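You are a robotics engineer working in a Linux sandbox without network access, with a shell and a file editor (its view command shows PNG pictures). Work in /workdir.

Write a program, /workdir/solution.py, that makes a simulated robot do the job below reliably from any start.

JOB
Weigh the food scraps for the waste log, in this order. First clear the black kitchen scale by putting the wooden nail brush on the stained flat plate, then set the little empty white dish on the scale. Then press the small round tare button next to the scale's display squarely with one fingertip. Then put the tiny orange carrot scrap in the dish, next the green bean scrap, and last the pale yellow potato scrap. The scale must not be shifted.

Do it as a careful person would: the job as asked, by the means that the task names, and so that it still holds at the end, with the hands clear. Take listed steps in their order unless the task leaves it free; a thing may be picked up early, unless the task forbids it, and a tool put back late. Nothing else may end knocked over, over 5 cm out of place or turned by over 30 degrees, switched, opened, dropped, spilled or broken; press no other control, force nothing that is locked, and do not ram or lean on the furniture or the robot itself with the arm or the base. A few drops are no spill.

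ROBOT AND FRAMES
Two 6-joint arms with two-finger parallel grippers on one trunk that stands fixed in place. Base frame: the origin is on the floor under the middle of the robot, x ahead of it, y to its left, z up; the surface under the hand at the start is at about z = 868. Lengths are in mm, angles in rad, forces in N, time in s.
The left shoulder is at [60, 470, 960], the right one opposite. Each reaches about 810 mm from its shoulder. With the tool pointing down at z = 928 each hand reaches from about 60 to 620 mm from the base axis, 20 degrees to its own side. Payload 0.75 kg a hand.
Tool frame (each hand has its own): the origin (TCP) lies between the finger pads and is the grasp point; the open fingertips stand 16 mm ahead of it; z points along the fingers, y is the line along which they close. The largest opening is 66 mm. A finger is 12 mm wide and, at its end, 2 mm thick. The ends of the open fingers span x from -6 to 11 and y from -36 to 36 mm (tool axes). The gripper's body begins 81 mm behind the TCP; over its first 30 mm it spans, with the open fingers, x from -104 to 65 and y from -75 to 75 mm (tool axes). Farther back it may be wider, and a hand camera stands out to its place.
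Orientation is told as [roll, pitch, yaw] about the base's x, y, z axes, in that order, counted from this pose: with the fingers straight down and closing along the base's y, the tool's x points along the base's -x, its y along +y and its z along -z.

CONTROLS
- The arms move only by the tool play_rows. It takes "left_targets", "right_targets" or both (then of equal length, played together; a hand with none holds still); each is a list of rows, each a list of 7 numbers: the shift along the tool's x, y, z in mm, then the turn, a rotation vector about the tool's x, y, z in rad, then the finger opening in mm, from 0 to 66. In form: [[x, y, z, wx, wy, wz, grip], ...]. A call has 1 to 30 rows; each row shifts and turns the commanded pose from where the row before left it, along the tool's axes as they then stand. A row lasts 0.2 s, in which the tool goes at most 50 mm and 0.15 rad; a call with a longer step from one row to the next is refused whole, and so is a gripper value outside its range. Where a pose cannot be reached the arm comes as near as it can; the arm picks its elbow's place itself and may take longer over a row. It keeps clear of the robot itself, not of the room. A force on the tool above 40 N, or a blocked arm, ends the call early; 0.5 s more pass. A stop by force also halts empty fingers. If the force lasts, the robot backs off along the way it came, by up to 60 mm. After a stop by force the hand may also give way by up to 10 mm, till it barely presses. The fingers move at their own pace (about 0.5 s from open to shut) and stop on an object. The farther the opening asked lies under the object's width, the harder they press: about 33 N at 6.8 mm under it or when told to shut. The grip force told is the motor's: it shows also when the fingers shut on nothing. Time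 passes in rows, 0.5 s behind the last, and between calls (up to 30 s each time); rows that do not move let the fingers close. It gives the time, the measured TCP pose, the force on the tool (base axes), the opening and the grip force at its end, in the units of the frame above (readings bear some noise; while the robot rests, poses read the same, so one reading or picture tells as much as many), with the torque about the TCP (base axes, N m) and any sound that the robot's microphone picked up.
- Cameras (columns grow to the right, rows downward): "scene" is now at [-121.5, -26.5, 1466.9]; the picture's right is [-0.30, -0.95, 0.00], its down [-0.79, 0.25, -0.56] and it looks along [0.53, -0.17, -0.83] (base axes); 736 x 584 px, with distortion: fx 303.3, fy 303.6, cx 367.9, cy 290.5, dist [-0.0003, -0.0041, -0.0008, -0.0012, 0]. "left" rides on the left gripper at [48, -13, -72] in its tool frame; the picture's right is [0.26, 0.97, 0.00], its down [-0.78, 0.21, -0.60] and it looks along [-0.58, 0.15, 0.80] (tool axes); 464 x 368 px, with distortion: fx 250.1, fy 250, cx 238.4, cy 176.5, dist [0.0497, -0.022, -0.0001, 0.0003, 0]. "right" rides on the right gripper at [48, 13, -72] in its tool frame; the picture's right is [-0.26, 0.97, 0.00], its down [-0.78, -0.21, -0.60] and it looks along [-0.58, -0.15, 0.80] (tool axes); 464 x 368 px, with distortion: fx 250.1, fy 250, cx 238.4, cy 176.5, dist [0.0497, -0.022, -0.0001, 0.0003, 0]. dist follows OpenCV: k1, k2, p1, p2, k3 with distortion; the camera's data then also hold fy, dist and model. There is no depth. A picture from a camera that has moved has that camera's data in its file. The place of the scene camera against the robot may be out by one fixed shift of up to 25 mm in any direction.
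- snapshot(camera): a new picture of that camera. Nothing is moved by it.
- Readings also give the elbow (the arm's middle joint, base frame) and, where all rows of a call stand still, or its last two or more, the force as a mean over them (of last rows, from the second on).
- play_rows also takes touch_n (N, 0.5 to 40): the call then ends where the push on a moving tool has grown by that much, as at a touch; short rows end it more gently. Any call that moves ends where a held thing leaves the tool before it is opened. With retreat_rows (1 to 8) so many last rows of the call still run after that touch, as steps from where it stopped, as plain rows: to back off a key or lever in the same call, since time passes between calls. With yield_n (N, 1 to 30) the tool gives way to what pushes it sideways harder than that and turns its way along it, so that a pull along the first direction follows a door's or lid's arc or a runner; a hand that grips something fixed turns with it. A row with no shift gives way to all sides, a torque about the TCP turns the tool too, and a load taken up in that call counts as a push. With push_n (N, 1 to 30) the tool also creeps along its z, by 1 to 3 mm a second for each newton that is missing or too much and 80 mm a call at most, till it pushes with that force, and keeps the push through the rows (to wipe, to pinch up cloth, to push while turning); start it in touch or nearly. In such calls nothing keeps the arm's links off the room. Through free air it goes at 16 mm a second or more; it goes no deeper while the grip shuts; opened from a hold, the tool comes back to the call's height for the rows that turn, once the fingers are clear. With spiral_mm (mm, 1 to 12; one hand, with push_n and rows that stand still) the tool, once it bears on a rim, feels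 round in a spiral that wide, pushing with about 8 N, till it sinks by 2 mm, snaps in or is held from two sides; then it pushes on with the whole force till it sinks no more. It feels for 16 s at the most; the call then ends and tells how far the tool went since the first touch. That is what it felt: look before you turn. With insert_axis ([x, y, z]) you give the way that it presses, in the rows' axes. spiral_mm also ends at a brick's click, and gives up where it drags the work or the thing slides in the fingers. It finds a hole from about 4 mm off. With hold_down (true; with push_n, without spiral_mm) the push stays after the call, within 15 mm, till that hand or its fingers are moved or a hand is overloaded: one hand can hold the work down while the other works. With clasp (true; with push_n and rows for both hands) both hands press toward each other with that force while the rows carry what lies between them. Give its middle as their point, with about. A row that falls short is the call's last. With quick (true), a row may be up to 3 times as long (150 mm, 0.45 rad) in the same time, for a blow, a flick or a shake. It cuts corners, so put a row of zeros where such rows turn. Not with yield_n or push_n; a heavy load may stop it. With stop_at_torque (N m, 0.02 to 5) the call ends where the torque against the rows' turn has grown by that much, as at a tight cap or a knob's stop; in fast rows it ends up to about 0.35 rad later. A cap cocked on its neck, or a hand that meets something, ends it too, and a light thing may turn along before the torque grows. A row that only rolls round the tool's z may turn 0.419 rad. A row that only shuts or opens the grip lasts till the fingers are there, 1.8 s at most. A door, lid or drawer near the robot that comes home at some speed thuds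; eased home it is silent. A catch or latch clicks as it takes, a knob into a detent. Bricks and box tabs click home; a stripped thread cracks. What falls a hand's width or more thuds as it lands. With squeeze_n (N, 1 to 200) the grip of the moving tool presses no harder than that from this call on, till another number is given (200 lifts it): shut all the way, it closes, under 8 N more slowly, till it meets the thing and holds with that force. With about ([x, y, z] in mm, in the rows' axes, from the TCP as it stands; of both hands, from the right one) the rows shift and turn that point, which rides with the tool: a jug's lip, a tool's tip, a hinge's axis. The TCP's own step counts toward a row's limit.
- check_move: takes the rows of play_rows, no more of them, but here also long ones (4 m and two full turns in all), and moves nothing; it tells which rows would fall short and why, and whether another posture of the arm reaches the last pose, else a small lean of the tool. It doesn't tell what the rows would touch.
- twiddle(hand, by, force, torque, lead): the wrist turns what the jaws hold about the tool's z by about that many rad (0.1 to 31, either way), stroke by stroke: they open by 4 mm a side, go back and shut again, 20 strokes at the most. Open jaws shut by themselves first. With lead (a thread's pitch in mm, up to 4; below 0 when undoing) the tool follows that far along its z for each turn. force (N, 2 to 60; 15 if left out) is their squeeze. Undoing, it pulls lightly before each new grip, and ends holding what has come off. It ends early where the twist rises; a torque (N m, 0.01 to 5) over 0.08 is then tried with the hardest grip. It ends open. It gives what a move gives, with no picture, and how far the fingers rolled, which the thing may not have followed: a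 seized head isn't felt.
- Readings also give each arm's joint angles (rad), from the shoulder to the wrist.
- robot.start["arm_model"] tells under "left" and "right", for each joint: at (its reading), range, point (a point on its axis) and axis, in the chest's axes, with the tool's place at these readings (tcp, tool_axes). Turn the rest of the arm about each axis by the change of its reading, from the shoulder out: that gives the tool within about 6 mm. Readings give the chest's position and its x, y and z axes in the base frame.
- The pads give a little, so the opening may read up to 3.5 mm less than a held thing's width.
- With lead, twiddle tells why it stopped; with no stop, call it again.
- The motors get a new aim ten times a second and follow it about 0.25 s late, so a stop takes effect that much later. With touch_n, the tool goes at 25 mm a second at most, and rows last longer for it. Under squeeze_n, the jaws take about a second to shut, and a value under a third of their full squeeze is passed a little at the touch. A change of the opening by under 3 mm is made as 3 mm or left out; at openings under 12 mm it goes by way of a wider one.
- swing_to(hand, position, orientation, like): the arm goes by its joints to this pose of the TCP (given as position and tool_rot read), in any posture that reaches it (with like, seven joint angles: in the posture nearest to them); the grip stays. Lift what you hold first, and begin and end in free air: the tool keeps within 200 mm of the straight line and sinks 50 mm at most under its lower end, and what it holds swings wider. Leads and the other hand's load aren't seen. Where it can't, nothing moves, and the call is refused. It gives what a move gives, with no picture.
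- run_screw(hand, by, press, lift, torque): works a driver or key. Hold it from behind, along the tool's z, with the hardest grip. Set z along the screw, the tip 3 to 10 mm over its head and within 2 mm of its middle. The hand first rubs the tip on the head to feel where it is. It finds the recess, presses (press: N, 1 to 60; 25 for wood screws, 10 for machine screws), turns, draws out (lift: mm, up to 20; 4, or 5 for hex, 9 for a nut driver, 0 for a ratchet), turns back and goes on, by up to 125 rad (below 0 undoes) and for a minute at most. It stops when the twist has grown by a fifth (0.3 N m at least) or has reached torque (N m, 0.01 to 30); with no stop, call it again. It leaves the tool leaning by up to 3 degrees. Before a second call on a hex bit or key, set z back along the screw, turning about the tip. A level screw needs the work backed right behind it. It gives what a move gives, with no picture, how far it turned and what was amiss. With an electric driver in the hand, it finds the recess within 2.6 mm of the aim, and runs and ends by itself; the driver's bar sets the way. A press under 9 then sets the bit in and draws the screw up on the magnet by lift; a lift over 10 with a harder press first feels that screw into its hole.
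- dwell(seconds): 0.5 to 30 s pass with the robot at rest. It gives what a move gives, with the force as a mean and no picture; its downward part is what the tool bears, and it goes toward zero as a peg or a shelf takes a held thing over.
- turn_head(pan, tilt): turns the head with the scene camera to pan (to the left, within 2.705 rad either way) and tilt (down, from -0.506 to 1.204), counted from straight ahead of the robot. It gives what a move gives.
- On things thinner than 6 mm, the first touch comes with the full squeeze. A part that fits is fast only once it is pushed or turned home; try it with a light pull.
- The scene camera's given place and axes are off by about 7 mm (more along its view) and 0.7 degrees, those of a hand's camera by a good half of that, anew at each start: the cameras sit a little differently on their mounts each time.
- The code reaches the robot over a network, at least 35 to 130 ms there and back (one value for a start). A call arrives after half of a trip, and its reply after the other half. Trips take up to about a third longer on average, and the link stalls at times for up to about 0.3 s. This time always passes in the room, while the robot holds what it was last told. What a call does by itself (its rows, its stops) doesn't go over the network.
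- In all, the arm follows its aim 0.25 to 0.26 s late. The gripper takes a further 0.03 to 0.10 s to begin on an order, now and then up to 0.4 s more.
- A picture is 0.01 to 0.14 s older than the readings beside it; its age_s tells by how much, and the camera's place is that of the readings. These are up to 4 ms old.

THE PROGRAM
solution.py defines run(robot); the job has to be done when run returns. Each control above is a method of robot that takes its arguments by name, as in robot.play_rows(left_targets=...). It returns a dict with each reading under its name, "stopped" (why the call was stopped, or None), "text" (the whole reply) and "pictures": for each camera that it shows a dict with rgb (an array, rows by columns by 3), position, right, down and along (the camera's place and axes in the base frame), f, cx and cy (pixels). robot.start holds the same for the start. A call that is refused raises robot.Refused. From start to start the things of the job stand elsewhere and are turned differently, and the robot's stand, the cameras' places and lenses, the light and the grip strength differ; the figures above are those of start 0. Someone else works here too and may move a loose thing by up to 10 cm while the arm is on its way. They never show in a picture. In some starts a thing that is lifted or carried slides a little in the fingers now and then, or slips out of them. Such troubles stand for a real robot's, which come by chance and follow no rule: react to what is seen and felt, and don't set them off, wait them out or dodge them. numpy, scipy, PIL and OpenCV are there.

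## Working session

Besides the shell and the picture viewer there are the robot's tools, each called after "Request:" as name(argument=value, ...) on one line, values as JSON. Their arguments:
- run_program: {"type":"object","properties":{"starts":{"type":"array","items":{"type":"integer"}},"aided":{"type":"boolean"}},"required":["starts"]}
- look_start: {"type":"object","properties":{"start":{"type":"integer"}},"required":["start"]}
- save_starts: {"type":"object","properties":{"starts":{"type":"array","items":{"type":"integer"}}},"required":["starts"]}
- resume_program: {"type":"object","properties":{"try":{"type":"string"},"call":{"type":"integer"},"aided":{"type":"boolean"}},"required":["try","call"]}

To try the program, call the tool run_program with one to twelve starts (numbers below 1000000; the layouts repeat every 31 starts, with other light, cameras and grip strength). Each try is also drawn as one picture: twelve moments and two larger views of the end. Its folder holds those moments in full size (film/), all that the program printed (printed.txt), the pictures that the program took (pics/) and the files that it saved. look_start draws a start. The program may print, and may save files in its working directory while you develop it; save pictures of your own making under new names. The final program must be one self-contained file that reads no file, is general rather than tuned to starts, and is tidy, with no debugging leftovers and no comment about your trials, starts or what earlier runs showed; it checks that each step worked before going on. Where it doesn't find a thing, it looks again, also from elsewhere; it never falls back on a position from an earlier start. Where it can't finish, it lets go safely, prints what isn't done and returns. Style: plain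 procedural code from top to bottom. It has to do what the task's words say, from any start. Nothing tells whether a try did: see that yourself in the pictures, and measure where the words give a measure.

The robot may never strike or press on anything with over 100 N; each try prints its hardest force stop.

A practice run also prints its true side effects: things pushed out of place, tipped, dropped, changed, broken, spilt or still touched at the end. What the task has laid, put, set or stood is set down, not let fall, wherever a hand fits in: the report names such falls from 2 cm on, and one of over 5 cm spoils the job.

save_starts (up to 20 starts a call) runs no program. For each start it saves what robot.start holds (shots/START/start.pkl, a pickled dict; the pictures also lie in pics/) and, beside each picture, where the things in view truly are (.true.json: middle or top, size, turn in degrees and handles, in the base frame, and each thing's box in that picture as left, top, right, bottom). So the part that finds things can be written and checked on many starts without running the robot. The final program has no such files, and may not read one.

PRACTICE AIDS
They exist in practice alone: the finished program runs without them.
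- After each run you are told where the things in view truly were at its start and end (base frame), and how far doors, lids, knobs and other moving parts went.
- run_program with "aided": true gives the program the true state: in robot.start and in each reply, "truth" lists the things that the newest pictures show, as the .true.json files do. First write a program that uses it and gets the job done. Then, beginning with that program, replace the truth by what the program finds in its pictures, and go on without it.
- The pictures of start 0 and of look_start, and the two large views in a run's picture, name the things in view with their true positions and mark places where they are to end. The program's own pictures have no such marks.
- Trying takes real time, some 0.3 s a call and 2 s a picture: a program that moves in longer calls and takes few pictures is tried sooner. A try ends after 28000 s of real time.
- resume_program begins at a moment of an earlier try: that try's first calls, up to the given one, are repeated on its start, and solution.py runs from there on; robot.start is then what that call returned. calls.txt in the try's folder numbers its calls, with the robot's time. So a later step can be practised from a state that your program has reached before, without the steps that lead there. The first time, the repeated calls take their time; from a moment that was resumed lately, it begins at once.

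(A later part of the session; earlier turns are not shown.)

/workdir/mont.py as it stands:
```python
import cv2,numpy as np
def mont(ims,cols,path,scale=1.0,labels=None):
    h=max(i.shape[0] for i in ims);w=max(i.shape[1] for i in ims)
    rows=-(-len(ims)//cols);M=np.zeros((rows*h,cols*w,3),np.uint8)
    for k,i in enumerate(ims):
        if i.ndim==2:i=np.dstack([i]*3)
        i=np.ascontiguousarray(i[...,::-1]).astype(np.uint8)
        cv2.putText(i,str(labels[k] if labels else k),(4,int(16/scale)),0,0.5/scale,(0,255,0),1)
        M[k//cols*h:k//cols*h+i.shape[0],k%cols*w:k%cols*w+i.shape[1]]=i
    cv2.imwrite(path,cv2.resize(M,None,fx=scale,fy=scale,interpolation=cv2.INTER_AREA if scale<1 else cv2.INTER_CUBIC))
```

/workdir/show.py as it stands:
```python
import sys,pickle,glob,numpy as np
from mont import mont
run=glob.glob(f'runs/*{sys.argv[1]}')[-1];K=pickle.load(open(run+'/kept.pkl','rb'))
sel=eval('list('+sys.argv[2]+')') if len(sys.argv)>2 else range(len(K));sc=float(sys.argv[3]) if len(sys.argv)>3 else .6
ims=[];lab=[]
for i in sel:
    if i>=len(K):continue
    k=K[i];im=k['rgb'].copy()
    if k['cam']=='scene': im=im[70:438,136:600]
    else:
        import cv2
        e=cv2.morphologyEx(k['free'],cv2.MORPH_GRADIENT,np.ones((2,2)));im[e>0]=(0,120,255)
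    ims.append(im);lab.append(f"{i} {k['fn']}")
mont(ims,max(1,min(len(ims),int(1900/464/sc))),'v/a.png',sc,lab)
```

Request:
run_program(starts=[23,24,27,28,30,4,9,15,17], aided=true)

```text
start 23: the program ran to its end; ended at 357 s after 264 calls; force stops 0; side effects: none; picture: runs/018_start23/film.png
truly, at the start (base frame, mm): nail brush middle [315.0, -99.0, 903.0], turned -86.0 degrees; used plate middle [583.0, -85.0, 878.0], turned 177.0 degrees; tablet dish middle [416.0, 121.0, 883.0], turned -158.0 degrees; kitchen scale pan top [315.0, -99.0, 886.0], turned -86.0 degrees; kitchen scale tare button middle [215.0, -161.0, 887.0], slid to -0.0 (shut 0.0, open 2.0); bean scrap middle [413.0, -293.0, 871.0], turned -28.0 degrees; potato scrap middle [442.0, -405.0, 871.0], turned -124.0 degrees; kitchen scale middle [297.0, -100.0, 877.0], turned -86.0 degrees; dial middle [290.0, -385.0, 916.0], turned to 0.0 degrees (shut 0.0, open 355.0); kitchen timer middle [290.0, -385.0, 885.0], turned -90.0 degrees; fork middle [749.0, -490.0, 890.0], turned 20.0 degrees; main switch middle [809.0, 396.0, 941.0], turned to 0.0 degrees (shut 0.0, open 90.0)
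truly, at the end (base frame, mm): nail brush middle [589.0, -92.0, 891.0], turned -146.0 degrees; used plate middle [583.0, -85.0, 878.0], turned 177.0 degrees; tablet dish middle [317.0, -84.0, 901.0], turned -177.0 degrees; kitchen scale pan top [315.0, -99.0, 886.0], turned -86.0 degrees; kitchen scale tare button middle [215.0, -161.0, 887.0], slid to -0.0 (shut 0.0, open 2.0); carrot scrap middle [317.0, -70.0, 897.0], turned 62.0 degrees; kitchen scale middle [297.0, -100.0, 877.0], turned -86.0 degrees; dial middle [290.0, -385.0, 916.0], turned to 0.0 degrees (shut 0.0, open 355.0); kitchen timer middle [290.0, -385.0, 885.0], turned -90.0 degrees
truly, parts that move: kitchen scale tare button slides from 0 (shut) to 2 (open) mm: -0 at the start, -0 to 2.1 on the way, -0 at the end; dial turns from 0 (shut) to 355 (open) degrees: 0 at the start, 0 to 0 on the way, 0 at the end; main switch turns from 0 (shut) to 90 (open) degrees: 0 at the start, 0 to 0 on the way, 0 at the end; top bench drawer unit drawer slides from 0 (shut) to 475 (open) mm: 0 at the start, 0 to 0 on the way, 0 at the end; second bench drawer unit drawer slides from 0 (shut) to 475 (open) mm: 0 at the start, 0 to 0 on the way, 0 at the end; red stop button slides from 0 (shut) to 4 (open) mm: -0 at the start, -0 to -0 on the way, -0 at the end; green wash button slides from 0 (shut) to 4 (open) mm: -0 at the start, -0 to -0 on the way, -0 at the end; left bench cupboard door turns from 0 (shut) to 108 (open) degrees: 0 at the start, 0 to 0 on the way, 0 at the end
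Done: the brush is on the plate, the scale is tared and the three scraps are in the dish.

start 24: the program ran to its end; ended at 434 s after 330 calls; force stops 0; side effects: none; picture: runs/018_start24/film.png
truly, at the start (base frame, mm): nail brush middle [361.0, 98.0, 903.0], turned -84.0 degrees; used plate middle [589.0, 88.0, 878.0], turned -83.0 degrees; tablet dish middle [370.0, 319.0, 883.0], turned 156.0 degrees; kitchen scale pan top [361.0, 98.0, 886.0], turned -84.0 degrees; kitchen scale tare button middle [263.0, 33.0, 887.0], slid to -0.0 (shut 0.0, open 2.0); carrot scrap middle [409.0, -36.0, 871.0], turned -99.0 degrees; bean scrap middle [409.0, -205.0, 871.0], turned 59.0 degrees; potato scrap middle [362.0, -218.0, 871.0], turned -142.0 degrees; kitchen scale middle [343.0, 96.0, 877.0], turned -84.0 degrees; dial middle [290.0, -204.0, 916.0], turned to 0.0 degrees (shut 0.0, open 355.0); kitchen timer middle [290.0, -204.0, 885.0], turned -90.0 degrees; top bench drawer unit drawer middle [468.0, 200.0, 744.0], slid to 0.0 (shut 0.0, open 475.0)
truly, at the end (base frame, mm): nail brush middle [595.0, 99.0, 891.0], turned -36.0 degrees; used plate middle [589.0, 88.0, 878.0], turned -83.0 degrees; tablet dish middle [361.0, 103.0, 901.0], turned 140.0 degrees; kitchen scale pan top [361.0, 98.0, 886.0], turned -84.0 degrees; kitchen scale tare button middle [263.0, 33.0, 887.0], slid to -0.0 (shut 0.0, open 2.0); carrot scrap middle [377.0, 116.0, 897.0], turned -53.0 degrees; bean scrap middle [358.0, 92.0, 897.0], turned 76.0 degrees; potato scrap middle [355.0, 123.0, 897.0], turned -94.0 degrees; kitchen scale middle [343.0, 96.0, 877.0], turned -84.0 degrees; dial middle [290.0, -204.0, 916.0], turned to 0.0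 degrees (shut 0.0, open 355.0); kitchen timer middle [290.0, -204.0, 885.0], turned -90.0 degrees
truly, parts that move: kitchen scale tare button slides from 0 (shut) to 2 (open) mm: -0 at the start, -0 to 2 on the way, -0 at the end; dial turns from 0 (shut) to 355 (open) degrees: 0 at the start, 0 to 0 on the way, 0 at the end; top bench drawer unit drawer slides from 0 (shut) to 475 (open) mm: 0 at the start, 0 to 0 on the way, 0 at the end; second bench drawer unit drawer slides from 0 (shut) to 475 (open) mm: 0 at the start, 0 to 0 on the way, 0 at the end; green wash button slides from 0 (shut) to 4 (open) mm: -0 at the start, -0 to -0 on the way, -0 at the end; red stop button slides from 0 (shut) to 4 (open) mm: -0 at the start, -0 to -0 on the way, -0 at the end; belt switch turns from 0 (shut) to 50 (open) degrees: 0 at the start, 0 to 0 on the way, 0 at the end; main switch turns from 0 (shut) to 90 (open) degrees: 0 at the start, 0 to 0 on the way, 0 at the end
Done: the brush is on the plate, the scale is tared and the three scraps are in the dish.

start 27: the program ran to its end; ended at 390 s after 282 calls; force stops 0; side effects: none; picture: runs/018_start27/film.png
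truly, at the start (base frame, mm): nail brush middle [300.0, 41.0, 903.0], turned -94.0 degrees; used plate middle [597.0, 110.0, 878.0], turned -60.0 degrees; tablet dish middle [311.0, 342.0, 883.0], turned -79.0 degrees; kitchen scale pan top [300.0, 41.0, 886.0], turned -94.0 degrees; kitchen scale tare button middle [193.0, -7.0, 887.0], slid to -0.0 (shut 0.0, open 2.0); carrot scrap middle [420.0, -186.0, 871.0], turned -108.0 degrees; bean scrap middle [421.0, -116.0, 871.0], turned 38.0 degrees; potato scrap middle [394.0, -76.0, 871.0], turned -152.0 degrees; kitchen scale middle [282.0, 42.0, 877.0], turned -94.0 degrees; dial middle [290.0, -216.0, 916.0], turned to 0.0 degrees (shut 0.0, open 355.0); kitchen timer middle [290.0, -216.0, 885.0], turned -90.0 degrees; top bench drawer unit drawer middle [468.0, 300.0, 744.0], slid to 0.0 (shut 0.0, open 475.0)
truly, at the end (base frame, mm): nail brush middle [604.0, 107.0, 891.0], turned -33.0 degrees; used plate middle [597.0, 110.0, 878.0], turned -60.0 degrees; tablet dish middle [306.0, 42.0, 901.0], turned -111.0 degrees; kitchen scale pan top [300.0, 41.0, 886.0], turned -94.0 degrees; kitchen scale tare button middle [193.0, -7.0, 887.0], slid to -0.0 (shut 0.0, open 2.0); carrot scrap middle [320.0, 49.0, 897.0], turned -114.0 degrees; bean scrap middle [295.0, 26.0, 897.0], turned 59.0 degrees; potato scrap middle [295.0, 60.0, 897.0], turned -116.0 degrees; kitchen scale middle [282.0, 42.0, 877.0], turned -94.0 degrees; dial middle [290.0, -216.0, 916.0], turned to 0.0 degrees (shut 0.0, open 355.0); kitchen timer middle [290.0, -216.0, 885.0], turned -90.0 degrees
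truly, parts that move: kitchen scale tare button slides from 0 (shut) to 2 (open) mm: -0 at the start, -0 to 2 on the way, -0 at the end; dial turns from 0 (shut) to 355 (open) degrees: 0 at the start, 0 to 0 on the way, 0 at the end; top bench drawer unit drawer slides from 0 (shut) to 475 (open) mm: 0 at the start, 0 to 0 on the way, 0 at the end; second bench drawer unit drawer slides from 0 (shut) to 475 (open) mm: 0 at the start, 0 to 0 on the way, 0 at the end; red stop button slides from 0 (shut) to 4 (open) mm: -0 at the start, -0 to -0 on the way, -0 at the end; green wash button slides from 0 (shut) to 4 (open) mm: -0 at the start, -0 to -0 on the way, -0 at the end; belt switch turns from 0 (shut) to 50 (open) degrees: 0 at the start, 0 to 0 on the way, 0 at the end; left bench cupboard door turns from 0 (shut) to 108 (open) degrees: 0 at the start, 0 to 0 on the way, 0 at the end
Done: the brush is on the plate, the scale is tared and the three scraps are in the dish.

start 28: the program ran to its end; ended at 421 s after 305 calls; force stops 0; side effects: none; picture: runs/018_start28/film.png
truly, at the start (base frame, mm): nail brush middle [348.0, 79.0, 903.0], turned -90.0 degrees; used plate middle [615.0, 94.0, 878.0], turned 179.0 degrees; tablet dish middle [369.0, 253.0, 883.0], turned 82.0 degrees; kitchen scale pan top [348.0, 79.0, 886.0], turned -90.0 degrees; kitchen scale tare button middle [244.0, 24.0, 887.0], slid to -0.0 (shut 0.0, open 2.0); carrot scrap middle [294.0, -127.0, 871.0], turned 83.0 degrees; bean scrap middle [382.0, -83.0, 871.0], turned -11.0 degrees; potato scrap middle [378.0, -250.0, 871.0], turned 7.0 degrees; kitchen scale middle [330.0, 79.0, 877.0], turned -90.0 degrees; dial middle [290.0, -201.0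, 916.0], turned to 0.0 degrees (shut 0.0, open 355.0); kitchen timer middle [290.0, -201.0, 885.0], turned -90.0 degrees; top bench drawer unit drawer middle [468.0, 200.0, 744.0], slid to 0.0 (shut 0.0, open 475.0)
truly, at the end (base frame, mm): nail brush middle [614.0, 99.0, 891.0], turned -33.0 degrees; used plate middle [615.0, 94.0, 878.0], turned 179.0 degrees; tablet dish middle [354.0, 70.0, 901.0], turned 58.0 degrees; kitchen scale pan top [348.0, 79.0, 886.0], turned -90.0 degrees; kitchen scale tare button middle [244.0, 24.0, 887.0], slid to -0.0 (shut 0.0, open 2.0); carrot scrap middle [369.0, 86.0, 897.0], turned 66.0 degrees; bean scrap middle [349.0, 60.0, 897.0], turned 63.0 degrees; potato scrap middle [356.0, 106.0, 897.0], turned 89.0 degrees; kitchen scale middle [330.0, 79.0, 877.0], turned -90.0 degrees; dial middle [290.0, -201.0, 916.0], turned to 0.0 degrees (shut 0.0, open 355.0); kitchen timer middle [290.0, -201.0, 885.0], turned -90.0 degrees
truly, parts that move: kitchen scale tare button slides from 0 (shut) to 2 (open) mm: -0 at the start, -0 to 2 on the way, -0 at the end; dial turns from 0 (shut) to 355 (open) degrees: 0 at the start, 0 to 0 on the way, 0 at the end; top bench drawer unit drawer slides from 0 (shut) to 475 (open) mm: 0 at the start, 0 to 0 on the way, 0 at the end; second bench drawer unit drawer slides from 0 (shut) to 475 (open) mm: 0 at the start, 0 to 0 on the way, 0 at the end; red stop button slides from 0 (shut) to 4 (open) mm: -0 at the start, -0 to -0 on the way, -0 at the end; green wash button slides from 0 (shut) to 4 (open) mm: -0 at the start, -0 to -0 on the way, -0 at the end; belt switch turns from 0 (shut) to 50 (open) degrees: 0 at the start, 0 to 0 on the way, 0 at the end; main switch turns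 from 0 (shut) to 90 (open) degrees: 0 at the start, 0 to 0 on the way, 0 at the end
Done: the brush is on the plate, the scale is tared and the three scraps are in the dish.

start 30: the program ran to its end; ended at 378 s after 275 calls; force stops 0; side effects: none; picture: runs/018_start30/film.png
truly, at the start (base frame, mm): nail brush middle [320.0, -8.0, 903.0], turned -76.0 degrees; used plate middle [550.0, 23.0, 878.0], turned 3.0 degrees; tablet dish middle [325.0, 232.0, 883.0], turned 42.0 degrees; kitchen scale pan top [320.0, -8.0, 886.0], turned -76.0 degrees; kitchen scale tare button middle [232.0, -86.0, 887.0], slid to -0.0 (shut 0.0, open 2.0); carrot scrap middle [298.0, -179.0, 871.0], turned -161.0 degrees; bean scrap middle [464.0, -237.0, 871.0], turned 2.0 degrees; potato scrap middle [318.0, -142.0, 871.0], turned 85.0 degrees; kitchen scale middle [303.0, -12.0, 877.0], turned -76.0 degrees; dial middle [261.0, -280.0, 916.0], turned to 0.0 degrees (shut 0.0, open 355.0); kitchen timer middle [261.0, -280.0, 885.0], turned -90.0 degrees; top bench drawer unit drawer middle [468.0, 200.0, 744.0], slid to 0.0 (shut 0.0, open 475.0)
truly, at the end (base frame, mm): nail brush middle [556.0, 26.0, 891.0], turned -40.0 degrees; used plate middle [550.0, 23.0, 878.0], turned 3.0 degrees; tablet dish middle [315.0, 3.0, 901.0], turned 25.0 degrees; kitchen scale pan top [321.0, -8.0, 886.0], turned -76.0 degrees; kitchen scale tare button middle [232.0, -86.0, 887.0], slid to -0.0 (shut 0.0, open 2.0); carrot scrap middle [343.0, 3.0, 897.0], turned -116.0 degrees; bean scrap middle [309.0, -8.0, 897.0], turned 62.0 degrees; potato scrap middle [322.0, 19.0, 897.0], turned 63.0 degrees; kitchen scale middle [303.0, -12.0, 877.0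], turned -76.0 degrees; dial middle [261.0, -280.0, 916.0], turned to 0.0 degrees (shut 0.0, open 355.0); kitchen timer middle [261.0, -280.0, 885.0], turned -90.0 degrees
truly, parts that move: kitchen scale tare button slides from 0 (shut) to 2 (open) mm: -0 at the start, -0 to 2 on the way, -0 at the end; dial turns from 0 (shut) to 355 (open) degrees: 0 at the start, 0 to 0 on the way, 0 at the end; top bench drawer unit drawer slides from 0 (shut) to 475 (open) mm: 0 at the start, 0 to 0 on the way, 0 at the end; second bench drawer unit drawer slides from 0 (shut) to 475 (open) mm: 0 at the start, 0 to 0 on the way, 0 at the end; red stop button slides from 0 (shut) to 4 (open) mm: -0 at the start, -0 to -0 on the way, -0 at the end; green wash button slides from 0 (shut) to 4 (open) mm: -0 at the start, -0 to -0 on the way, -0 at the end; left bench cupboard door turns from 0 (shut) to 108 (open) degrees: 0 at the start, 0 to 0 on the way, 0 at the end
Done: the brush is on the plate, the scale is tared and the three scraps are in the dish.

start 4: the program ran to its end; ended at 432 s after 324 calls; force stops 0; side effects: none; picture: runs/018_start4/film.png
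truly, at the start (base frame, mm): nail brush middle [333.0, 38.0, 903.0], turned -101.0 degrees; used plate middle [602.0, 72.0, 878.0], turned 139.0 degrees; tablet dish middle [360.0, 312.0, 883.0], turned 14.0 degrees; kitchen scale pan top [333.0, 38.0, 886.0], turned -101.0 degrees; kitchen scale tare button middle [220.0, 3.0, 887.0], slid to -0.0 (shut 0.0, open 2.0); carrot scrap middle [358.0, -147.0, 871.0], turned 170.0 degrees; bean scrap middle [447.0, -152.0, 871.0], turned 176.0 degrees; potato scrap middle [353.0, -202.0, 871.0], turned -94.0 degrees; kitchen scale middle [315.0, 41.0, 877.0], turned -101.0 degrees; dial middle [290.0, -240.0, 916.0], turned to 0.0 degrees (shut 0.0, open 355.0); kitchen timer middle [290.0, -240.0, 885.0], turned -90.0 degrees; top bench drawer unit drawer middle [468.0, 200.0, 744.0], slid to 0.0 (shut 0.0, open 475.0)
truly, at the end (base frame, mm): nail brush middle [614.0, 81.0, 891.0], turned -37.0 degrees; used plate middle [602.0, 72.0, 878.0], turned 139.0 degrees; tablet dish middle [336.0, 49.0, 901.0], turned -11.0 degrees; kitchen scale pan top [333.0, 38.0, 886.0], turned -101.0 degrees; kitchen scale tare button middle [220.0, 3.0, 887.0], slid to -0.0 (shut 0.0, open 2.0); carrot scrap middle [357.0, 55.0, 897.0], turned -119.0 degrees; bean scrap middle [332.0, 37.0, 897.0], turned -119.0 degrees; potato scrap middle [333.0, 65.0, 897.0], turned 75.0 degrees; kitchen scale middle [315.0, 41.0, 877.0], turned -101.0 degrees; dial middle [290.0, -240.0, 916.0], turned to 0.0 degrees (shut 0.0, open 355.0); kitchen timer middle [290.0, -240.0, 885.0], turned -90.0 degrees
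truly, parts that move: kitchen scale tare button slides from 0 (shut) to 2 (open) mm: -0 at the start, -0 to 2 on the way, -0 at the end; dial turns from 0 (shut) to 355 (open) degrees: 0 at the start, 0 to 0 on the way, 0 at the end; top bench drawer unit drawer slides from 0 (shut) to 475 (open) mm: 0 at the start, 0 to 0 on the way, 0 at the end; second bench drawer unit drawer slides from 0 (shut) to 475 (open) mm: 0 at the start, 0 to 0 on the way, 0 at the end; red stop button slides from 0 (shut) to 4 (open) mm: -0 at the start, -0 to -0 on the way, -0 at the end; green wash button slides from 0 (shut) to 4 (open) mm: -0 at the start, -0 to -0 on the way, -0 at the end; belt switch turns from 0 (shut) to 50 (open) degrees: 0 at the start, 0 to 0 on the way, 0 at the end; main switch turns from 0 (shut) to 90 (open) degrees: 0 at the start, 0 to 0 on the way, 0 at the end
Done: the brush is on the plate, the scale is tared and the three scraps are in the dish.

start 9: the program ran to its end; ended at 875 s after 652 calls; force stops 0; side effects: none; picture: runs/018_start9/film.png
truly, at the start (base frame, mm): nail brush middle [368.0, 64.0, 903.0], turned -94.0 degrees; used plate middle [600.0, 80.0, 878.0], turned -90.0 degrees; tablet dish middle [421.0, 315.0, 883.0], turned 40.0 degrees; kitchen scale pan top [368.0, 64.0, 886.0], turned -94.0 degrees; kitchen scale tare button middle [261.0, 16.0, 887.0], slid to -0.0 (shut 0.0, open 2.0); carrot scrap middle [483.0, -119.0, 871.0], turned 106.0 degrees; bean scrap middle [456.0, -164.0, 871.0], turned 71.0 degrees; potato scrap middle [419.0, -181.0, 871.0], turned 155.0 degrees; kitchen scale middle [350.0, 65.0, 877.0], turned -94.0 degrees; dial middle [340.0, -200.0, 916.0], turned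 to 0.0 degrees (shut 0.0, open 355.0); kitchen timer middle [340.0, -200.0, 885.0], turned -90.0 degrees; top bench drawer unit drawer middle [518.0, 200.0, 744.0], slid to 0.0 (shut 0.0, open 475.0)
truly, at the end (base frame, mm): nail brush middle [608.0, 87.0, 891.0], turned -36.0 degrees; used plate middle [600.0, 80.0, 878.0], turned -90.0 degrees; tablet dish middle [367.0, 70.0, 901.0], turned 14.0 degrees; kitchen scale pan top [368.0, 66.0, 886.0], turned -92.0 degrees; kitchen scale tare button middle [262.0, 16.0, 887.0], slid to -0.0 (shut 0.0, open 2.0); carrot scrap middle [398.0, -27.0, 871.0], turned -43.0 degrees; bean scrap middle [456.0, -164.0, 871.0], turned 71.0 degrees; potato scrap middle [419.0, -181.0, 871.0], turned 155.0 degrees; kitchen scale middle [350.0, 67.0, 877.0], turned -92.0 degrees; dial middle [340.0, -200.0, 916.0], turned to 0.0 degrees (shut 0.0, open 355.0); kitchen timer middle [340.0, -200.0, 885.0], turned -90.0 degrees
truly, parts that move: kitchen scale tare button slides from 0 (shut) to 2 (open) mm: -0 at the start, -0 to 2 on the way, -0 at the end; dial turns from 0 (shut) to 355 (open) degrees: 0 at the start, 0 to 0 on the way, 0 at the end; top bench drawer unit drawer slides from 0 (shut) to 475 (open) mm: 0 at the start, 0 to 0 on the way, 0 at the end; second bench drawer unit drawer slides from 0 (shut) to 475 (open) mm: 0 at the start, 0 to 0 on the way, 0 at the end; red stop button slides from 0 (shut) to 4 (open) mm: -0 at the start, -0 to -0 on the way, -0 at the end; green wash button slides from 0 (shut) to 4 (open) mm: -0 at the start, -0 to -0 on the way, -0 at the end; belt switch turns from 0 (shut) to 50 (open) degrees: 0 at the start, 0 to 0 on the way, 0 at the end; left bench cupboard door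 turns from 0 (shut) to 108 (open) degrees: 0 at the start, 0 to 0 on the way, 0 at the end
Stopped: the carrot scrap does not get into the dish. Not done: carrot scrap in the dish, bean scrap in the dish, potato scrap in the dish, last check.

start 15: the program ran to its end; ended at 415 s after 301 calls; force stops 0; side effects: none; picture: runs/018_start15/film.png
truly, at the start (base frame, mm): nail brush middle [360.0, -45.0, 903.0], turned -105.0 degrees; used plate middle [591.0, -65.0, 878.0], turned 178.0 degrees; tablet dish middle [416.0, 175.0, 883.0], turned 100.0 degrees; kitchen scale pan top [360.0, -45.0, 886.0], turned -105.0 degrees; kitchen scale tare button middle [246.0, -72.0, 887.0], slid to -0.0 (shut 0.0, open 2.0); carrot scrap middle [269.0, -211.0, 871.0], turned -81.0 degrees; bean scrap middle [356.0, -282.0, 871.0], turned -136.0 degrees; potato scrap middle [408.0, -309.0, 871.0], turned 111.0 degrees; kitchen scale middle [343.0, -40.0, 877.0], turned -105.0 degrees; dial middle [290.0, -352.0, 916.0], turned to 0.0 degrees (shut 0.0, open 355.0); kitchen timer middle [290.0, -352.0, 885.0], turned -90.0 degrees; top bench drawer unit drawer middle [468.0, 200.0, 744.0], slid to 0.0 (shut 0.0, open 475.0)
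truly, at the end (base frame, mm): nail brush middle [597.0, -67.0, 891.0], turned -142.0 degrees; used plate middle [591.0, -65.0, 878.0], turned 178.0 degrees; tablet dish middle [354.0, -43.0, 901.0], turned 80.0 degrees; kitchen scale pan top [360.0, -44.0, 886.0], turned -105.0 degrees; kitchen scale tare button middle [246.0, -72.0, 887.0], slid to -0.0 (shut 0.0, open 2.0); carrot scrap middle [348.0, -29.0, 897.0], turned -128.0 degrees; bean scrap middle [372.0, -41.0, 897.0], turned -129.0 degrees; potato scrap middle [344.0, -57.0, 897.0], turned 56.0 degrees; kitchen scale middle [343.0, -40.0, 877.0], turned -105.0 degrees; dial middle [290.0, -352.0, 916.0], turned to 0.0 degrees (shut 0.0, open 355.0); kitchen timer middle [290.0, -352.0, 885.0], turned -90.0 degrees
truly, parts that move: kitchen scale tare button slides from 0 (shut) to 2 (open) mm: -0 at the start, -0 to 2 on the way, -0 at the end; dial turns from 0 (shut) to 355 (open) degrees: 0 at the start, 0 to 0 on the way, 0 at the end; top bench drawer unit drawer slides from 0 (shut) to 475 (open) mm: 0 at the start, 0 to 0 on the way, 0 at the end; second bench drawer unit drawer slides from 0 (shut) to 475 (open) mm: 0 at the start, 0 to 0 on the way, 0 at the end; red stop button slides from 0 (shut) to 4 (open) mm: -0 at the start, -0 to -0 on the way, -0 at the end; left bench cupboard door turns from 0 (shut) to 108 (open) degrees: 0 at the start, 0 to 0 on the way, 0 at the end
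Done: the brush is on the plate, the scale is tared and the three scraps are in the dish.

start 17: the program ran to its end; ended at 417 s after 318 calls; force stops 0; side effects: none; picture: runs/018_start17/film.png
truly, at the start (base frame, mm): nail brush middle [348.0, 53.0, 903.0], turned -90.0 degrees; used plate middle [635.0, 94.0, 878.0], turned -67.0 degrees; tablet dish middle [397.0, 279.0, 883.0], turned 29.0 degrees; kitchen scale pan top [348.0, 53.0, 886.0], turned -90.0 degrees; kitchen scale tare button middle [244.0, -2.0, 887.0], slid to -0.0 (shut 0.0, open 2.0); carrot scrap middle [430.0, -137.0, 871.0], turned -10.0 degrees; bean scrap middle [378.0, -214.0, 871.0], turned 9.0 degrees; potato scrap middle [423.0, -54.0, 871.0], turned -155.0 degrees; kitchen scale middle [330.0, 53.0, 877.0], turned -90.0 degrees; dial middle [290.0, -227.0, 916.0], turned to 0.0 degrees (shut 0.0, open 355.0); kitchen timer middle [290.0, -227.0, 885.0], turned -90.0 degrees; top bench drawer unit drawer middle [468.0, 300.0, 744.0], slid to 0.0 (shut 0.0, open 475.0)
truly, at the end (base frame, mm): nail brush middle [641.0, 96.0, 891.0], turned -33.0 degrees; used plate middle [635.0, 94.0, 878.0], turned -67.0 degrees; tablet dish middle [356.0, 50.0, 901.0], turned 6.0 degrees; kitchen scale pan top [348.0, 53.0, 886.0], turned -90.0 degrees; kitchen scale tare button middle [244.0, -2.0, 887.0], slid to -0.0 (shut 0.0, open 2.0); carrot scrap middle [375.0, 56.0, 897.0], turned 60.0 degrees; bean scrap middle [349.0, 42.0, 897.0], turned 67.0 degrees; potato scrap middle [346.0, 61.0, 897.0], turned -125.0 degrees; kitchen scale middle [330.0, 53.0, 877.0], turned -90.0 degrees; dial middle [290.0, -227.0, 916.0], turned to 0.0 degrees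 (shut 0.0, open 355.0); kitchen timer middle [290.0, -227.0, 885.0], turned -90.0 degrees
truly, parts that move: kitchen scale tare button slides from 0 (shut) to 2 (open) mm: -0 at the start, -0 to 2 on the way, -0 at the end; dial turns from 0 (shut) to 355 (open) degrees: 0 at the start, 0 to 0 on the way, 0 at the end; top bench drawer unit drawer slides from 0 (shut) to 475 (open) mm: 0 at the start, 0 to 0 on the way, 0 at the end; second bench drawer unit drawer slides from 0 (shut) to 475 (open) mm: 0 at the start, 0 to 0 on the way, 0 at the end; red stop button slides from 0 (shut) to 4 (open) mm: -0 at the start, -0 to -0 on the way, -0 at the end; green wash button slides from 0 (shut) to 4 (open) mm: -0 at the start, -0 to -0 on the way, -0 at the end; belt switch turns from 0 (shut) to 50 (open) degrees: 0 at the start, 0 to 0 on the way, 0 at the end; left bench cupboard door turns from 0 (shut) to 108 (open) degrees: 0 at the start, 0 to 0 on the way, 0 at the end
Done: the brush is on the plate, the scale is tared and the three scraps are in the dish.
```

```bash
cd /workdir; python3 brief.py 018; grep "^0" runs/018_start9/log.txt | cut -c1-220 | sed -n '28,120p'
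```

```text
018_start15 BP right [75.1 35. ] | bg 35.10 | DP left | carried t5 | set t0 | #100 heard: click | text 28.50 | SP r sl0./10. room 50.00 | zf -2.93 | off [-1.4 0.6] [-2.2 0.7] | pinch 10.40 | SP r sl0./0. room 18.64 | zf -0.32 | off [ 1.1 -0.5] [-0.1 -0.6] | pinch 9.60 | SP r sl0./0. room 39.00 | zf 0.38 | off [0.3 0.9] [0.1 0.5] | pinch 9.40 | #240 SLIP z944.7 | SP r sl0./0. room 7.58 | zf -3.17 | off [-0.8 -1.4] [-1.6 -1.2] | pinch 9.90

018_start17 BP left [-90.3 40. ] | bg 35.00 | DP left | carried t3 | set t0 | #100 heard: click | text 28.50 | SP r sl0./20. room 37.42 | zf -4.07 | off [-0.1 0. ] [-0.3 0. ] | pinch 9.20 | SP r sl0./20. room 20.00 | zf -0.10 | off [ 2.4 -0.1] [2.2 0.1] | zf 0.18 | off [0.4 1.5] [-0.1 1.9] | pinch 9.60 | SP r sl10./20. room 13.50 | zf -0.98 | off [ 0.2 -3.6] [-0.2 -2.8] | pinch 9.60

018_start23 BP right [93.6 30. ] | bg 35.00 | DP left | carried t6 | set t0 | #98 heard: click | text 28.50 | SP r sl0./0. room 12.26 | zf -1.79 | off [-0.7 -2.3] [-1.3 -2.7] | pinch 9.80 | SP r sl0./0. room 39.00 | zf 0.11 | off [-0.5 -1.4] [-0.2 -1.2] | pinch 9.60 | SP r sl0./0. room 39.00 | zf 0.20 | off [-0.3 1.9] [-0.8 1.4] | pinch 10.30

018_start24 BP left [-83.9 30. ] | bg 35.00 | DP left | carried t5 | set t18 | #93 heard: click | text 28.00 | SP l sl20./0. room 6.90 | zf -3.87 | off [-5.8 -0.4] [-5.7 -0.9] | zf -0.02 | off [1.8 0.3] [1.6 0.3] | pinch 10.80 | #157 SLIP z910.9 | SP l sl20./0. room 6.90 | zf 0.02 | off [-1.2 -0.7] [-1.6 -0.8] | pinch 5.30 | SP r sl0./28. room 15.60 | zf -3.19 | off [-0.9 -0.9] [-1.2 -1.1] | pinch 9.30 | SP r sl-20./28. room 13.90 | zf -0.31 | off [1.6 0.7] [1.6 0.6] | pinch 11.20

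018_start27 BP left [-94.9 30. ] | bg 35.20 | DP left | carried t3 | set t0 | #97 heard: click | text 28.50 | SP r sl0./20. room 38.52 | zf -2.43 | off [1.2 0.5] [ 0.9 -0.1] | pinch 10.40 | SP r sl0./10. room 14.61 | zf -0.08 | off [3.1 0.2] [ 3. -0.4] | zf 0.00 | off [-1.3 -1.3] [-1.5 -1.6] | pinch 9.40 | SP r sl0./20. room 13.83 | zf -2.10 | off [-0.7 -1.4] [-1. -1.7] | pinch 10.00

018_start28 BP left [-90.1 35. ] | bg 35.00 | DP left | carried t1 | set t3 | #99 heard: click | text 28.00 | SP r sl0./28. room 14.27 | zf -1.59 | off [ 0. -1.4] [-0.1 -0.8] | pinch 8.80 | SP r sl0./20. room 38.00 | zf -0.09 | off [0.2 1.5] [-0.6 1.8] | pinch 9.70 | SP r sl0./28. room 20.00 | zf -0.22 | off [4.6 1.5] [4.3 2.4] | zf 0.19 | off [-3. -0.3] [-3.3 -0.4] | zf 0.03 | off [ 0.9 -0.9] [ 0.6 -0.6] | pinch 9.90

018_start30 BP left [-76.1 30. ] | bg 35.20 | DP left | carried t0 | set t0 | #96 heard: click | text 28.50 | SP r sl0./10. room 11.49 | zf -2.97 | off [-1. 0.2] [-1. -0.] | pinch 9.90 | SP r sl0./0. room 87.99 | zf -0.31 | off [-1.6 0.4] [-2. 0.1] | pinch 9.00 | SP r sl0./10. room 16.36 | zf 0.09 | off [ 0.6 -1.5] [ 0.6 -1.7] | pinch 10.20

018_start4 BP left [-101.9 35. ] | bg 35.00 | DP left | carried t2 | set t1 | #95 heard: click | text 28.50 | SP r sl0./20. room 18.15 | zf -2.15 | off [-0.6 0.2] [-0.6 0. ] | pinch 9.20 | SP r sl0./10. room 40.15 | zf -0.20 | off [ 0.2 -0.5] [-0.1 -0.5] | pinch 9.90 | SP r sl0./20. room 14.71 | zf 0.20 | off [-0.2 0.1] [-0.7 0.3] | pinch 0.00 | SP r sl-20./20. room 7.73 | zf -1.19 | off [-0.9 0. ] [-1. 0.4] | pinch 9.20

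018_start9 BP left [-93.5 35. ] | bg 35.30 | DP left | carried t3 | set t3 | #100 heard: click | text 28.50 | SP r sl0./28. room 18.78 | zf -4.39 | off [ 0.3 -0.5] [ 0.1 -0.6] | pinch 10.40 | #135 SLIP z947.3 | SP r sl28./28. room 7.98 | zf -1.95 | off [-4.4 1.5] [-4.7 1.6] | zf 0.20 | off [ 0.6 -0.1] [1.1 0.2] | pinch 8.70 | #193 SLIP z927.1 | SP r sl28./28. room 3.27 | zf -5.26 | off [-6.8 1.5] [-6.9 0.7] | zf -0.30 | off [-0.9 -0.7] [-0.2 -1.7] | pinch 0.00 | SP r sl20./28. room 2.12 | zf -5.56 | off [-7.5 1.9] [-6.8 1.6] | zf 0.00 | off [ 1.7 -1.8] [ 2.6 -2.2] | #297 SLIP z885.5 | pinch 0.00 | SP r sl-10./28. room 14.33 | zf -7.99 | off [-1.2 2.4] [-2.6 3.7] | zf -0.09 | off [ 0.2 -1. ] [-1.3 0.5] | pinch 0.00 | SP r sl10./28. room -12.26 | zf -12.00 | off [-4.9 -1.3] [-4.9 -1.7] | zf -10.41 | off [-6.4 0.2] [-7.6 0.2] | #405 notouch | SP l sl20./0. room -4.30 | #425 scrap seen 20 None | SP r sl10./28. room -12.31 | zf -12.00 | off [-8.7 0.2] [-8.5 0.2] | zf 7.02 | off [ 6.4 -1.7] [ 7.7 -1.5] | zf -12.00 | off [-6.9 1.3] [-6.9 1.3] | zf -3.58 | off [-5.7 1.4] [-6.3 1.6] | SP r sl10./28. room -12.21 | zf -12.00 | off [-8.2 0.8] [-7.5 0.6] | zf -10.42 | off [-7.2 -0.4] [-7.9 -0.6] | #561 notouch | SP r sl10./28. room -10.92 | zf -12.00 | off [-8.9 0.9] [-8.6 0.6] | zf 7.34 | off [ 7. -3.] [ 7.5 -2.6] | zf -12.00 | off [-11.3 -0.3] [-10.8 -0. ] | zf 12.01 | off [10. -1.8] [11.2 -1.4]

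0 #93 144s button e[ 2.8 -0.3] 
0 #94 146s button off [ 0.  -0.4 11.4] 
0 #100 151s play left 1 [270.6  -3.  897.9] [ 0.7 -2.9  7.7] [0.9, -3.7, 7.4] 66.10  heard: click
0 #102 152s touch left at 908.6 in 911.00 891.00 steps [ 0.8  2.1  1.   2.   0.5  0.8  0.6 -0. ] trail 10.05 push 15.70 7.30 
0 #103 153s pressed [ 0.1 -0.5  3.6] 17.20 
0 #104 153s button now 2.00 
0 #109 160s text 28.50 
0 #112 167s dish e[5.3 1.4] 886.00 off pan 6.91 
0 #113 167s dish e[4.6 1.3] 886.00 off pan 6.42 
0 #114 167s scraps carrot e[4.  2.2] 0.50 147.04 
0 #116 175s nearby [('carrot', 'e[-8.9  6.4]', 104), ('bean', 'e[-10.6   5.5]', 68)] 
0 #116 175s scrap plan right [-81.4 104.3   0.   28. ] reach 0.18 14.73 room 18.78 5.07 
0 #119 183s scrap seen 20 (e[-10.9   7.2] (16.78 11.00) 25.95 0.68) 
0 #121 185s scrap seen 0 (e[-11.2   7.1] (16.79 11.09) 25.43 0.68) 
0 #129 192s touch right at 888.4 in 892.00 870.00 steps [1.4 1.3 2.4 1.4 3.2 0.2 0.1] trail 7.74 push 13.50 2.70 
0 #129 192s z fix -4.39 4.19 
0 #131 193s off [ 0.3 -0.5] [ 0.1 -0.6] (15.74 10.73) 
0 #132 196s pinch 10.40 
0 #133 196s way [array([364.2,  79.6, 948. ])] 
0 #135 205s play right 30 [430.6   5.1 947.3] [0. 0. 0.] [11.1, 14.4, 4.9] 0.00 stopped in row 25 (right hand): the held thing left the tool; the commanded pose is now the measured one 
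0 #140 214s in dish [] true [] 
0 #142 219s dish e[4.6 1.3] 886.00 off pan 6.47 
0 #143 219s scraps carrot e[4.7 1.2] 0.52 149.76 
0 #145 226s adopt right q 0.82 share 0.48 lean [-0.3 -2.8  0. ] shift [-38.   25.3   5. ] vs truth [-15.6  16.4   5. ] dyaw -4.81 
0 #147 232s nearby [('carrot', 'e[-8.   7.5]', 98)] 
0 #147 232s scrap plan right [95.5 97.6 28.  28. ] reach 30.61 17.02 room 7.98 5.07 
0 #150 237s scrap seen 20 (e[-14.7   9.9] (13.30 10.46) 24.97 0.66) 
0 #152 240s scrap seen 0 (e[-14.3  10.9] (13.89 11.39) 25.03 0.67) 
0 #166 252s touch right at 906.0 in 912.02 890.02 steps [ 2.2  0.6  1.4  0.6  2.5  0.5  0.1 -0. ] trail 14.11 push 9.70 4.20 
0 #166 252s z fix -1.95 4.97 
0 #168 253s off [-4.4  1.5] [-4.7  1.6] (11.75 11.09) 
0 #171 256s scrap seen 20 (e[-14.1   7.6] (13.41 10.54) 24.93 0.66) 
0 #173 258s scrap seen 0 (e[-14.1   8.7] (13.43 11.31) 25.18 0.67) 
0 #188 271s touch right at 903.8 in 912.02 890.02 steps [0.9 1.1 0.5 1.7 1.4 0.4 0.1 0.1] trail 15.50 push 9.60 4.90 
0 #188 271s z fix 0.20 3.02 
0 #190 272s off [ 0.6 -0.1] [1.1 0.2] (11.84 11.06) 
0 #191 275s pinch 8.70 
0 #192 275s way [array([364.3,  79.6, 948. ])] 
0 #193 277s play right 8 [423.4 -22.7 927.1] [0. 0. 0.] [-1.7, -1.7, 0.1] 0.00 stopped in row 4 (right hand): the held thing left the tool; the commanded pose is now the measured one 
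0 #198 287s in dish [] true [] 
0 #200 292s dish e[4.7 1.4] 886.00 off pan 6.63 
0 #201 292s scraps carrot e[5.2 1.6] 0.53 138.68 
0 #203 299s adopt right q 0.78 share 0.49 lean [-0.  -1.6  0. ] shift [-35.6  27.7   7.5] vs truth [-13.2  18.8   7.5] dyaw -4.87 
0 #205 306s nearby [('carrot', 'e[-6.9  9.7]', 109)] 
0 #205 306s scrap plan right [110.8 108.8  28.   28. ] reach 5.26 24.83 room 3.27 5.07 
0 #209 311s scrap seen 20 (e[-14.   13.9] (14.48 12.22) 25.40 0.67) 
0 #211 314s scrap seen 0 (e[-13.2  16.4] (13.51 12.17) 24.12 0.63) 
0 #220 322s touch right at 909.3 in 912.02 890.02 steps [0.9 1.6 1.1 0.3 1.4 0.2 0.1 0.2] trail 13.13 push 11.20 4.00 
0 #220 322s z fix -5.26 7.48 
0 #222 322s off [-6.8  1.5] [-6.9  0.7] (11.76 11.16) 
0 #225 326s scrap seen 20 (e[-12.2   9.3] (14.12 11.14) 25.39 0.67) 
0 #227 328s scrap seen 0 (e[-11.8  10.5] (13.12 11.39) 24.65 0.66) 
0 #240 339s touch right at 904.3 in 912.02 890.02 steps [ 0.6  2.1  1.5  1.8  1.7  0.8 -0.  -0.1] trail 12.83 push 7.90 4.80 
0 #240 339s z fix -0.30 2.22 
0 #242 340s off [-0.9 -0.7] [-0.2 -1.7] (11.42 11.07) 
0 #243 343s pinch 0.00 
0 #249 355s adopt right q 0.86 share 0.52 lean [ 0.7 -1.6  0. ] shift [-33.4  26.7   9.7] vs truth [-11.   17.8   9.7] dyaw -5.09 
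0 #252 362s dish e[5.2 1.3] 886.00 off pan 6.75 
0 #253 362s scraps carrot e[5.7 2.3] 0.45 67.58 
0 #255 370s adopt right q 0.79 share 0.51 lean [ 0.6 -1.7  0. ] shift [-33.6  26.5   8.8] vs truth [-11.2  17.6   8.8] dyaw -5.04 
0 #257 375s nearby [('carrot', 'e[-7.5 10. ]', 78)] 
0 #257 375s scrap plan right [79.9 77.5 20.  28. ] reach 65.69 24.80 room 2.12 5.07 
0 #260 380s scrap seen 20 (e[-9.6 12.1] (15.61 10.46) 25.03 0.65) 
0 #262 383s scrap seen 0 (e[-8.5 13.5] (15.64 10.74) 24.88 0.65) 
0 #273 392s touch right at 891.5 in 893.87 871.87 steps [ 0.8  0.7  1.5  0.9  1.   1.1  0.1 -0. ] trail 13.10 push 12.20 3.70 
0 #273 392s z fix -5.56 8.76 
0 #275 393s off [-7.5  1.9] [-6.8  1.6] (14.17 10.01) 
0 #278 396s scrap seen 20 (e[-11.1   7.8] (15.01 10.00) 24.87 0.65) 
0 #280 399s scrap seen 0 (e[-10.   9.] (14.43 10.11) 24.84 0.65) 
0 #294 411s touch right at 885.9 in 893.87 871.87 steps [ 1.3  1.9  1.3  2.2  1.2  0.1  0.1 -0. ] trail 14.02 push 13.10 5.60 
0 #294 411s z fix 0.00 3.19 
0 #296 412s off [ 1.7 -1.8] [ 2.6 -2.2] (13.52 9.53) 
0 #297 414s play right 3 [407.9 -55.4 885.5] [0. 0. 0.] [-1.2, -0.9, -0.1] 0.00 stopped in row 3 (right hand): the held thing left the tool; the commanded pose is now the measured one 
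0 #297 414s pinch 0.00 
0 #303 424s adopt right q 0.79 share 0.48 lean [ 0.6 -1.8  0. ] shift [-33.9  26.4   8.5] vs truth [-11.4  17.5   8.5] dyaw -5.03 
0 #305 430s dish e[4.9 1.3] 886.00 off pan 6.63 
0 #306 430s scraps carrot e[5.5 1.3] 0.46 165.53 
0 #308 437s adopt right q 0.76 share 0.48 lean [ 0.7 -1.2  0. ] shift [-32.6  27.7   9.8] vs truth [-10.2  18.8   9.8] dyaw -4.98 
0 #310 443s nearby [('carrot', 'e[-6.   3.8]', 135)] 
0 #310 443s scrap plan right [-53.7 135.  -10.   28. ] reach 11.54 28.41 room 14.33 5.07 
0 #314 454s scrap seen 20 (e[-10.1   8.3] (14.65 8.35) 24.32 0.66) 
0 #316 457s scrap seen 0 (e[-9.3  9.4] (13.58 7.49) 24.24 0.66) 
0 #322 463s touch right at 910.0 in 910.00 888.00 steps [-0.   0.1 -0.   0.2  0.3] trail 13.61 push 15.50 inf 
0 #322 463s z fix -7.99 9.78 
0 #324 463s off [-1.2  2.4] [-2.6  3.7] (11.93 5.95) 
0 #327 467s scrap seen 20 (e[-10.3   9.3] (13.47 7.76) 23.90 0.65) 
0 #329 469s scrap seen 0 (e[-9.8 11. ] (12.75 7.16) 24.22 0.67) 
0 #340 478s touch right at 902.1 in 910.00 888.00 steps [1.7 1.1 1.6 2.1 2.5 0.3 1.1 0.1] trail 10.58 push 13.60 3.20 
0 #340 478s z fix -0.09 1.80 
0 #342 479s off [ 0.2 -1. ] [-1.3  0.5] (11.56 5.82) 
0 #343 482s pinch 0.00 
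0 #349 494s adopt right q 0.77 share 0.46 lean [ 0.5 -2.3  0. ] shift [-34.9  24.9   7.3] vs truth [-12.5  16.    7.3] dyaw -4.76 
0 #351 501s dish e[4.9 1.5] 886.00 off pan 6.78 
```

```bash
cd /workdir && grep "^0" runs/018_start9/log.txt | cut -c1-220 | sed -n '1,8p'; grep "^1" runs/018_start9/log.txt | grep pic | awk '{print $2,$5,$7}' | sed -n '1,4p;25,92p' | tr '\n' ';'
```

```text
0 #4 10s scale [327.6  73.9] -3.29 -9.64 0.98 
0 #6 15s mount left 1.00 [ 5.3  0.3 -4.4] [-0.4  0.   0. ] 
0 #8 18s adopt left q 0.99 share 0.82 lean [ 0.3 -3.3  0. ] shift [-28.1  -4.4   1.4] vs truth [ -5.7 -13.3   1.4] dyaw -1.48 
0 #11 28s mount right 0.94 [ 5.1 -7.8 -4.7] [0.2 0.2 0.7] 
0 #13 31s adopt right q 0.96 share 0.74 lean [ 0.2 -3.2  0. ] shift [-36.6  23.7   4.2] vs truth [-14.2  14.8   4.2] dyaw -4.40 
0 #16 38s plate e[ 6.9 -0.6] brush e[7.4 1.8] apart 231.86 
0 #16 38s brush plan left [-93.5  35. ] 4 3.65 
0 #18 44s brush seen (e[ -4.5 -10.9] 86.32 889.92 0.97) 
#4 0 map_scale;#8 1 register;#13 2 register;#15 3 search;#109 24 reads_zero;#112 25 search;#113 26 search;#114 27 search;#116 28 scraps_around;#119 29 straddle_scrap;#121 30 straddle_scrap;#131 31 take_scrap;#133 32 take_scrap;#140 33 seen_in_dish;#142 34 search;#143 35 search;#145 36 register;#147 37 scraps_around;#150 38 straddle_scrap;#152 39 straddle_scrap;#168 40 take_scrap;#171 41 straddle_scrap;#173 42 straddle_scrap;#190 43 take_scrap;#192 44 take_scrap;#198 45 seen_in_dish;#200 46 search;#201 47 search;#203 48 register;#205 49 scraps_around;#209 50 straddle_scrap;#211 51 straddle_scrap;#222 52 take_scrap;#225 53 straddle_scrap;#227 54 straddle_scrap;#242 55 take_scrap;#244 56 take_scrap;#249 57 register;#252 58 search;#253 59 search;#255 60 register;#257 61 scraps_around;#260 62 straddle_scrap;#262 63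 straddle_scrap;#275 64 take_scrap;#278 65 straddle_scrap;#280 66 straddle_scrap;#296 67 take_scrap;#298 68 take_scrap;#303 69 register;#305 70 search;#306 71 search;#308 72 register;#310 73 scraps_around;#314 74 straddle_scrap;#316 75 straddle_scrap;#324 76 take_scrap;#327 77 straddle_scrap;#329 78 straddle_scrap;#342 79 take_scrap;#344 80 take_scrap;#349 81 register;#351 82 search;#352 83 search;#354 84 register;#356 85 scraps_around;#359 86 straddle_scrap;#361 87 straddle_scrap;#365 88 take_scrap;#368 89 straddle_scrap;#370 90 straddle_scrap;#381 91 take_scrap;
```

```bash
cd /workdir && python3 show.py 018_start9 "[2,31,32,33,36,43,44,45,48,55,56,57,67,68,69,79]" 1.0
```

```text
(no output)
```

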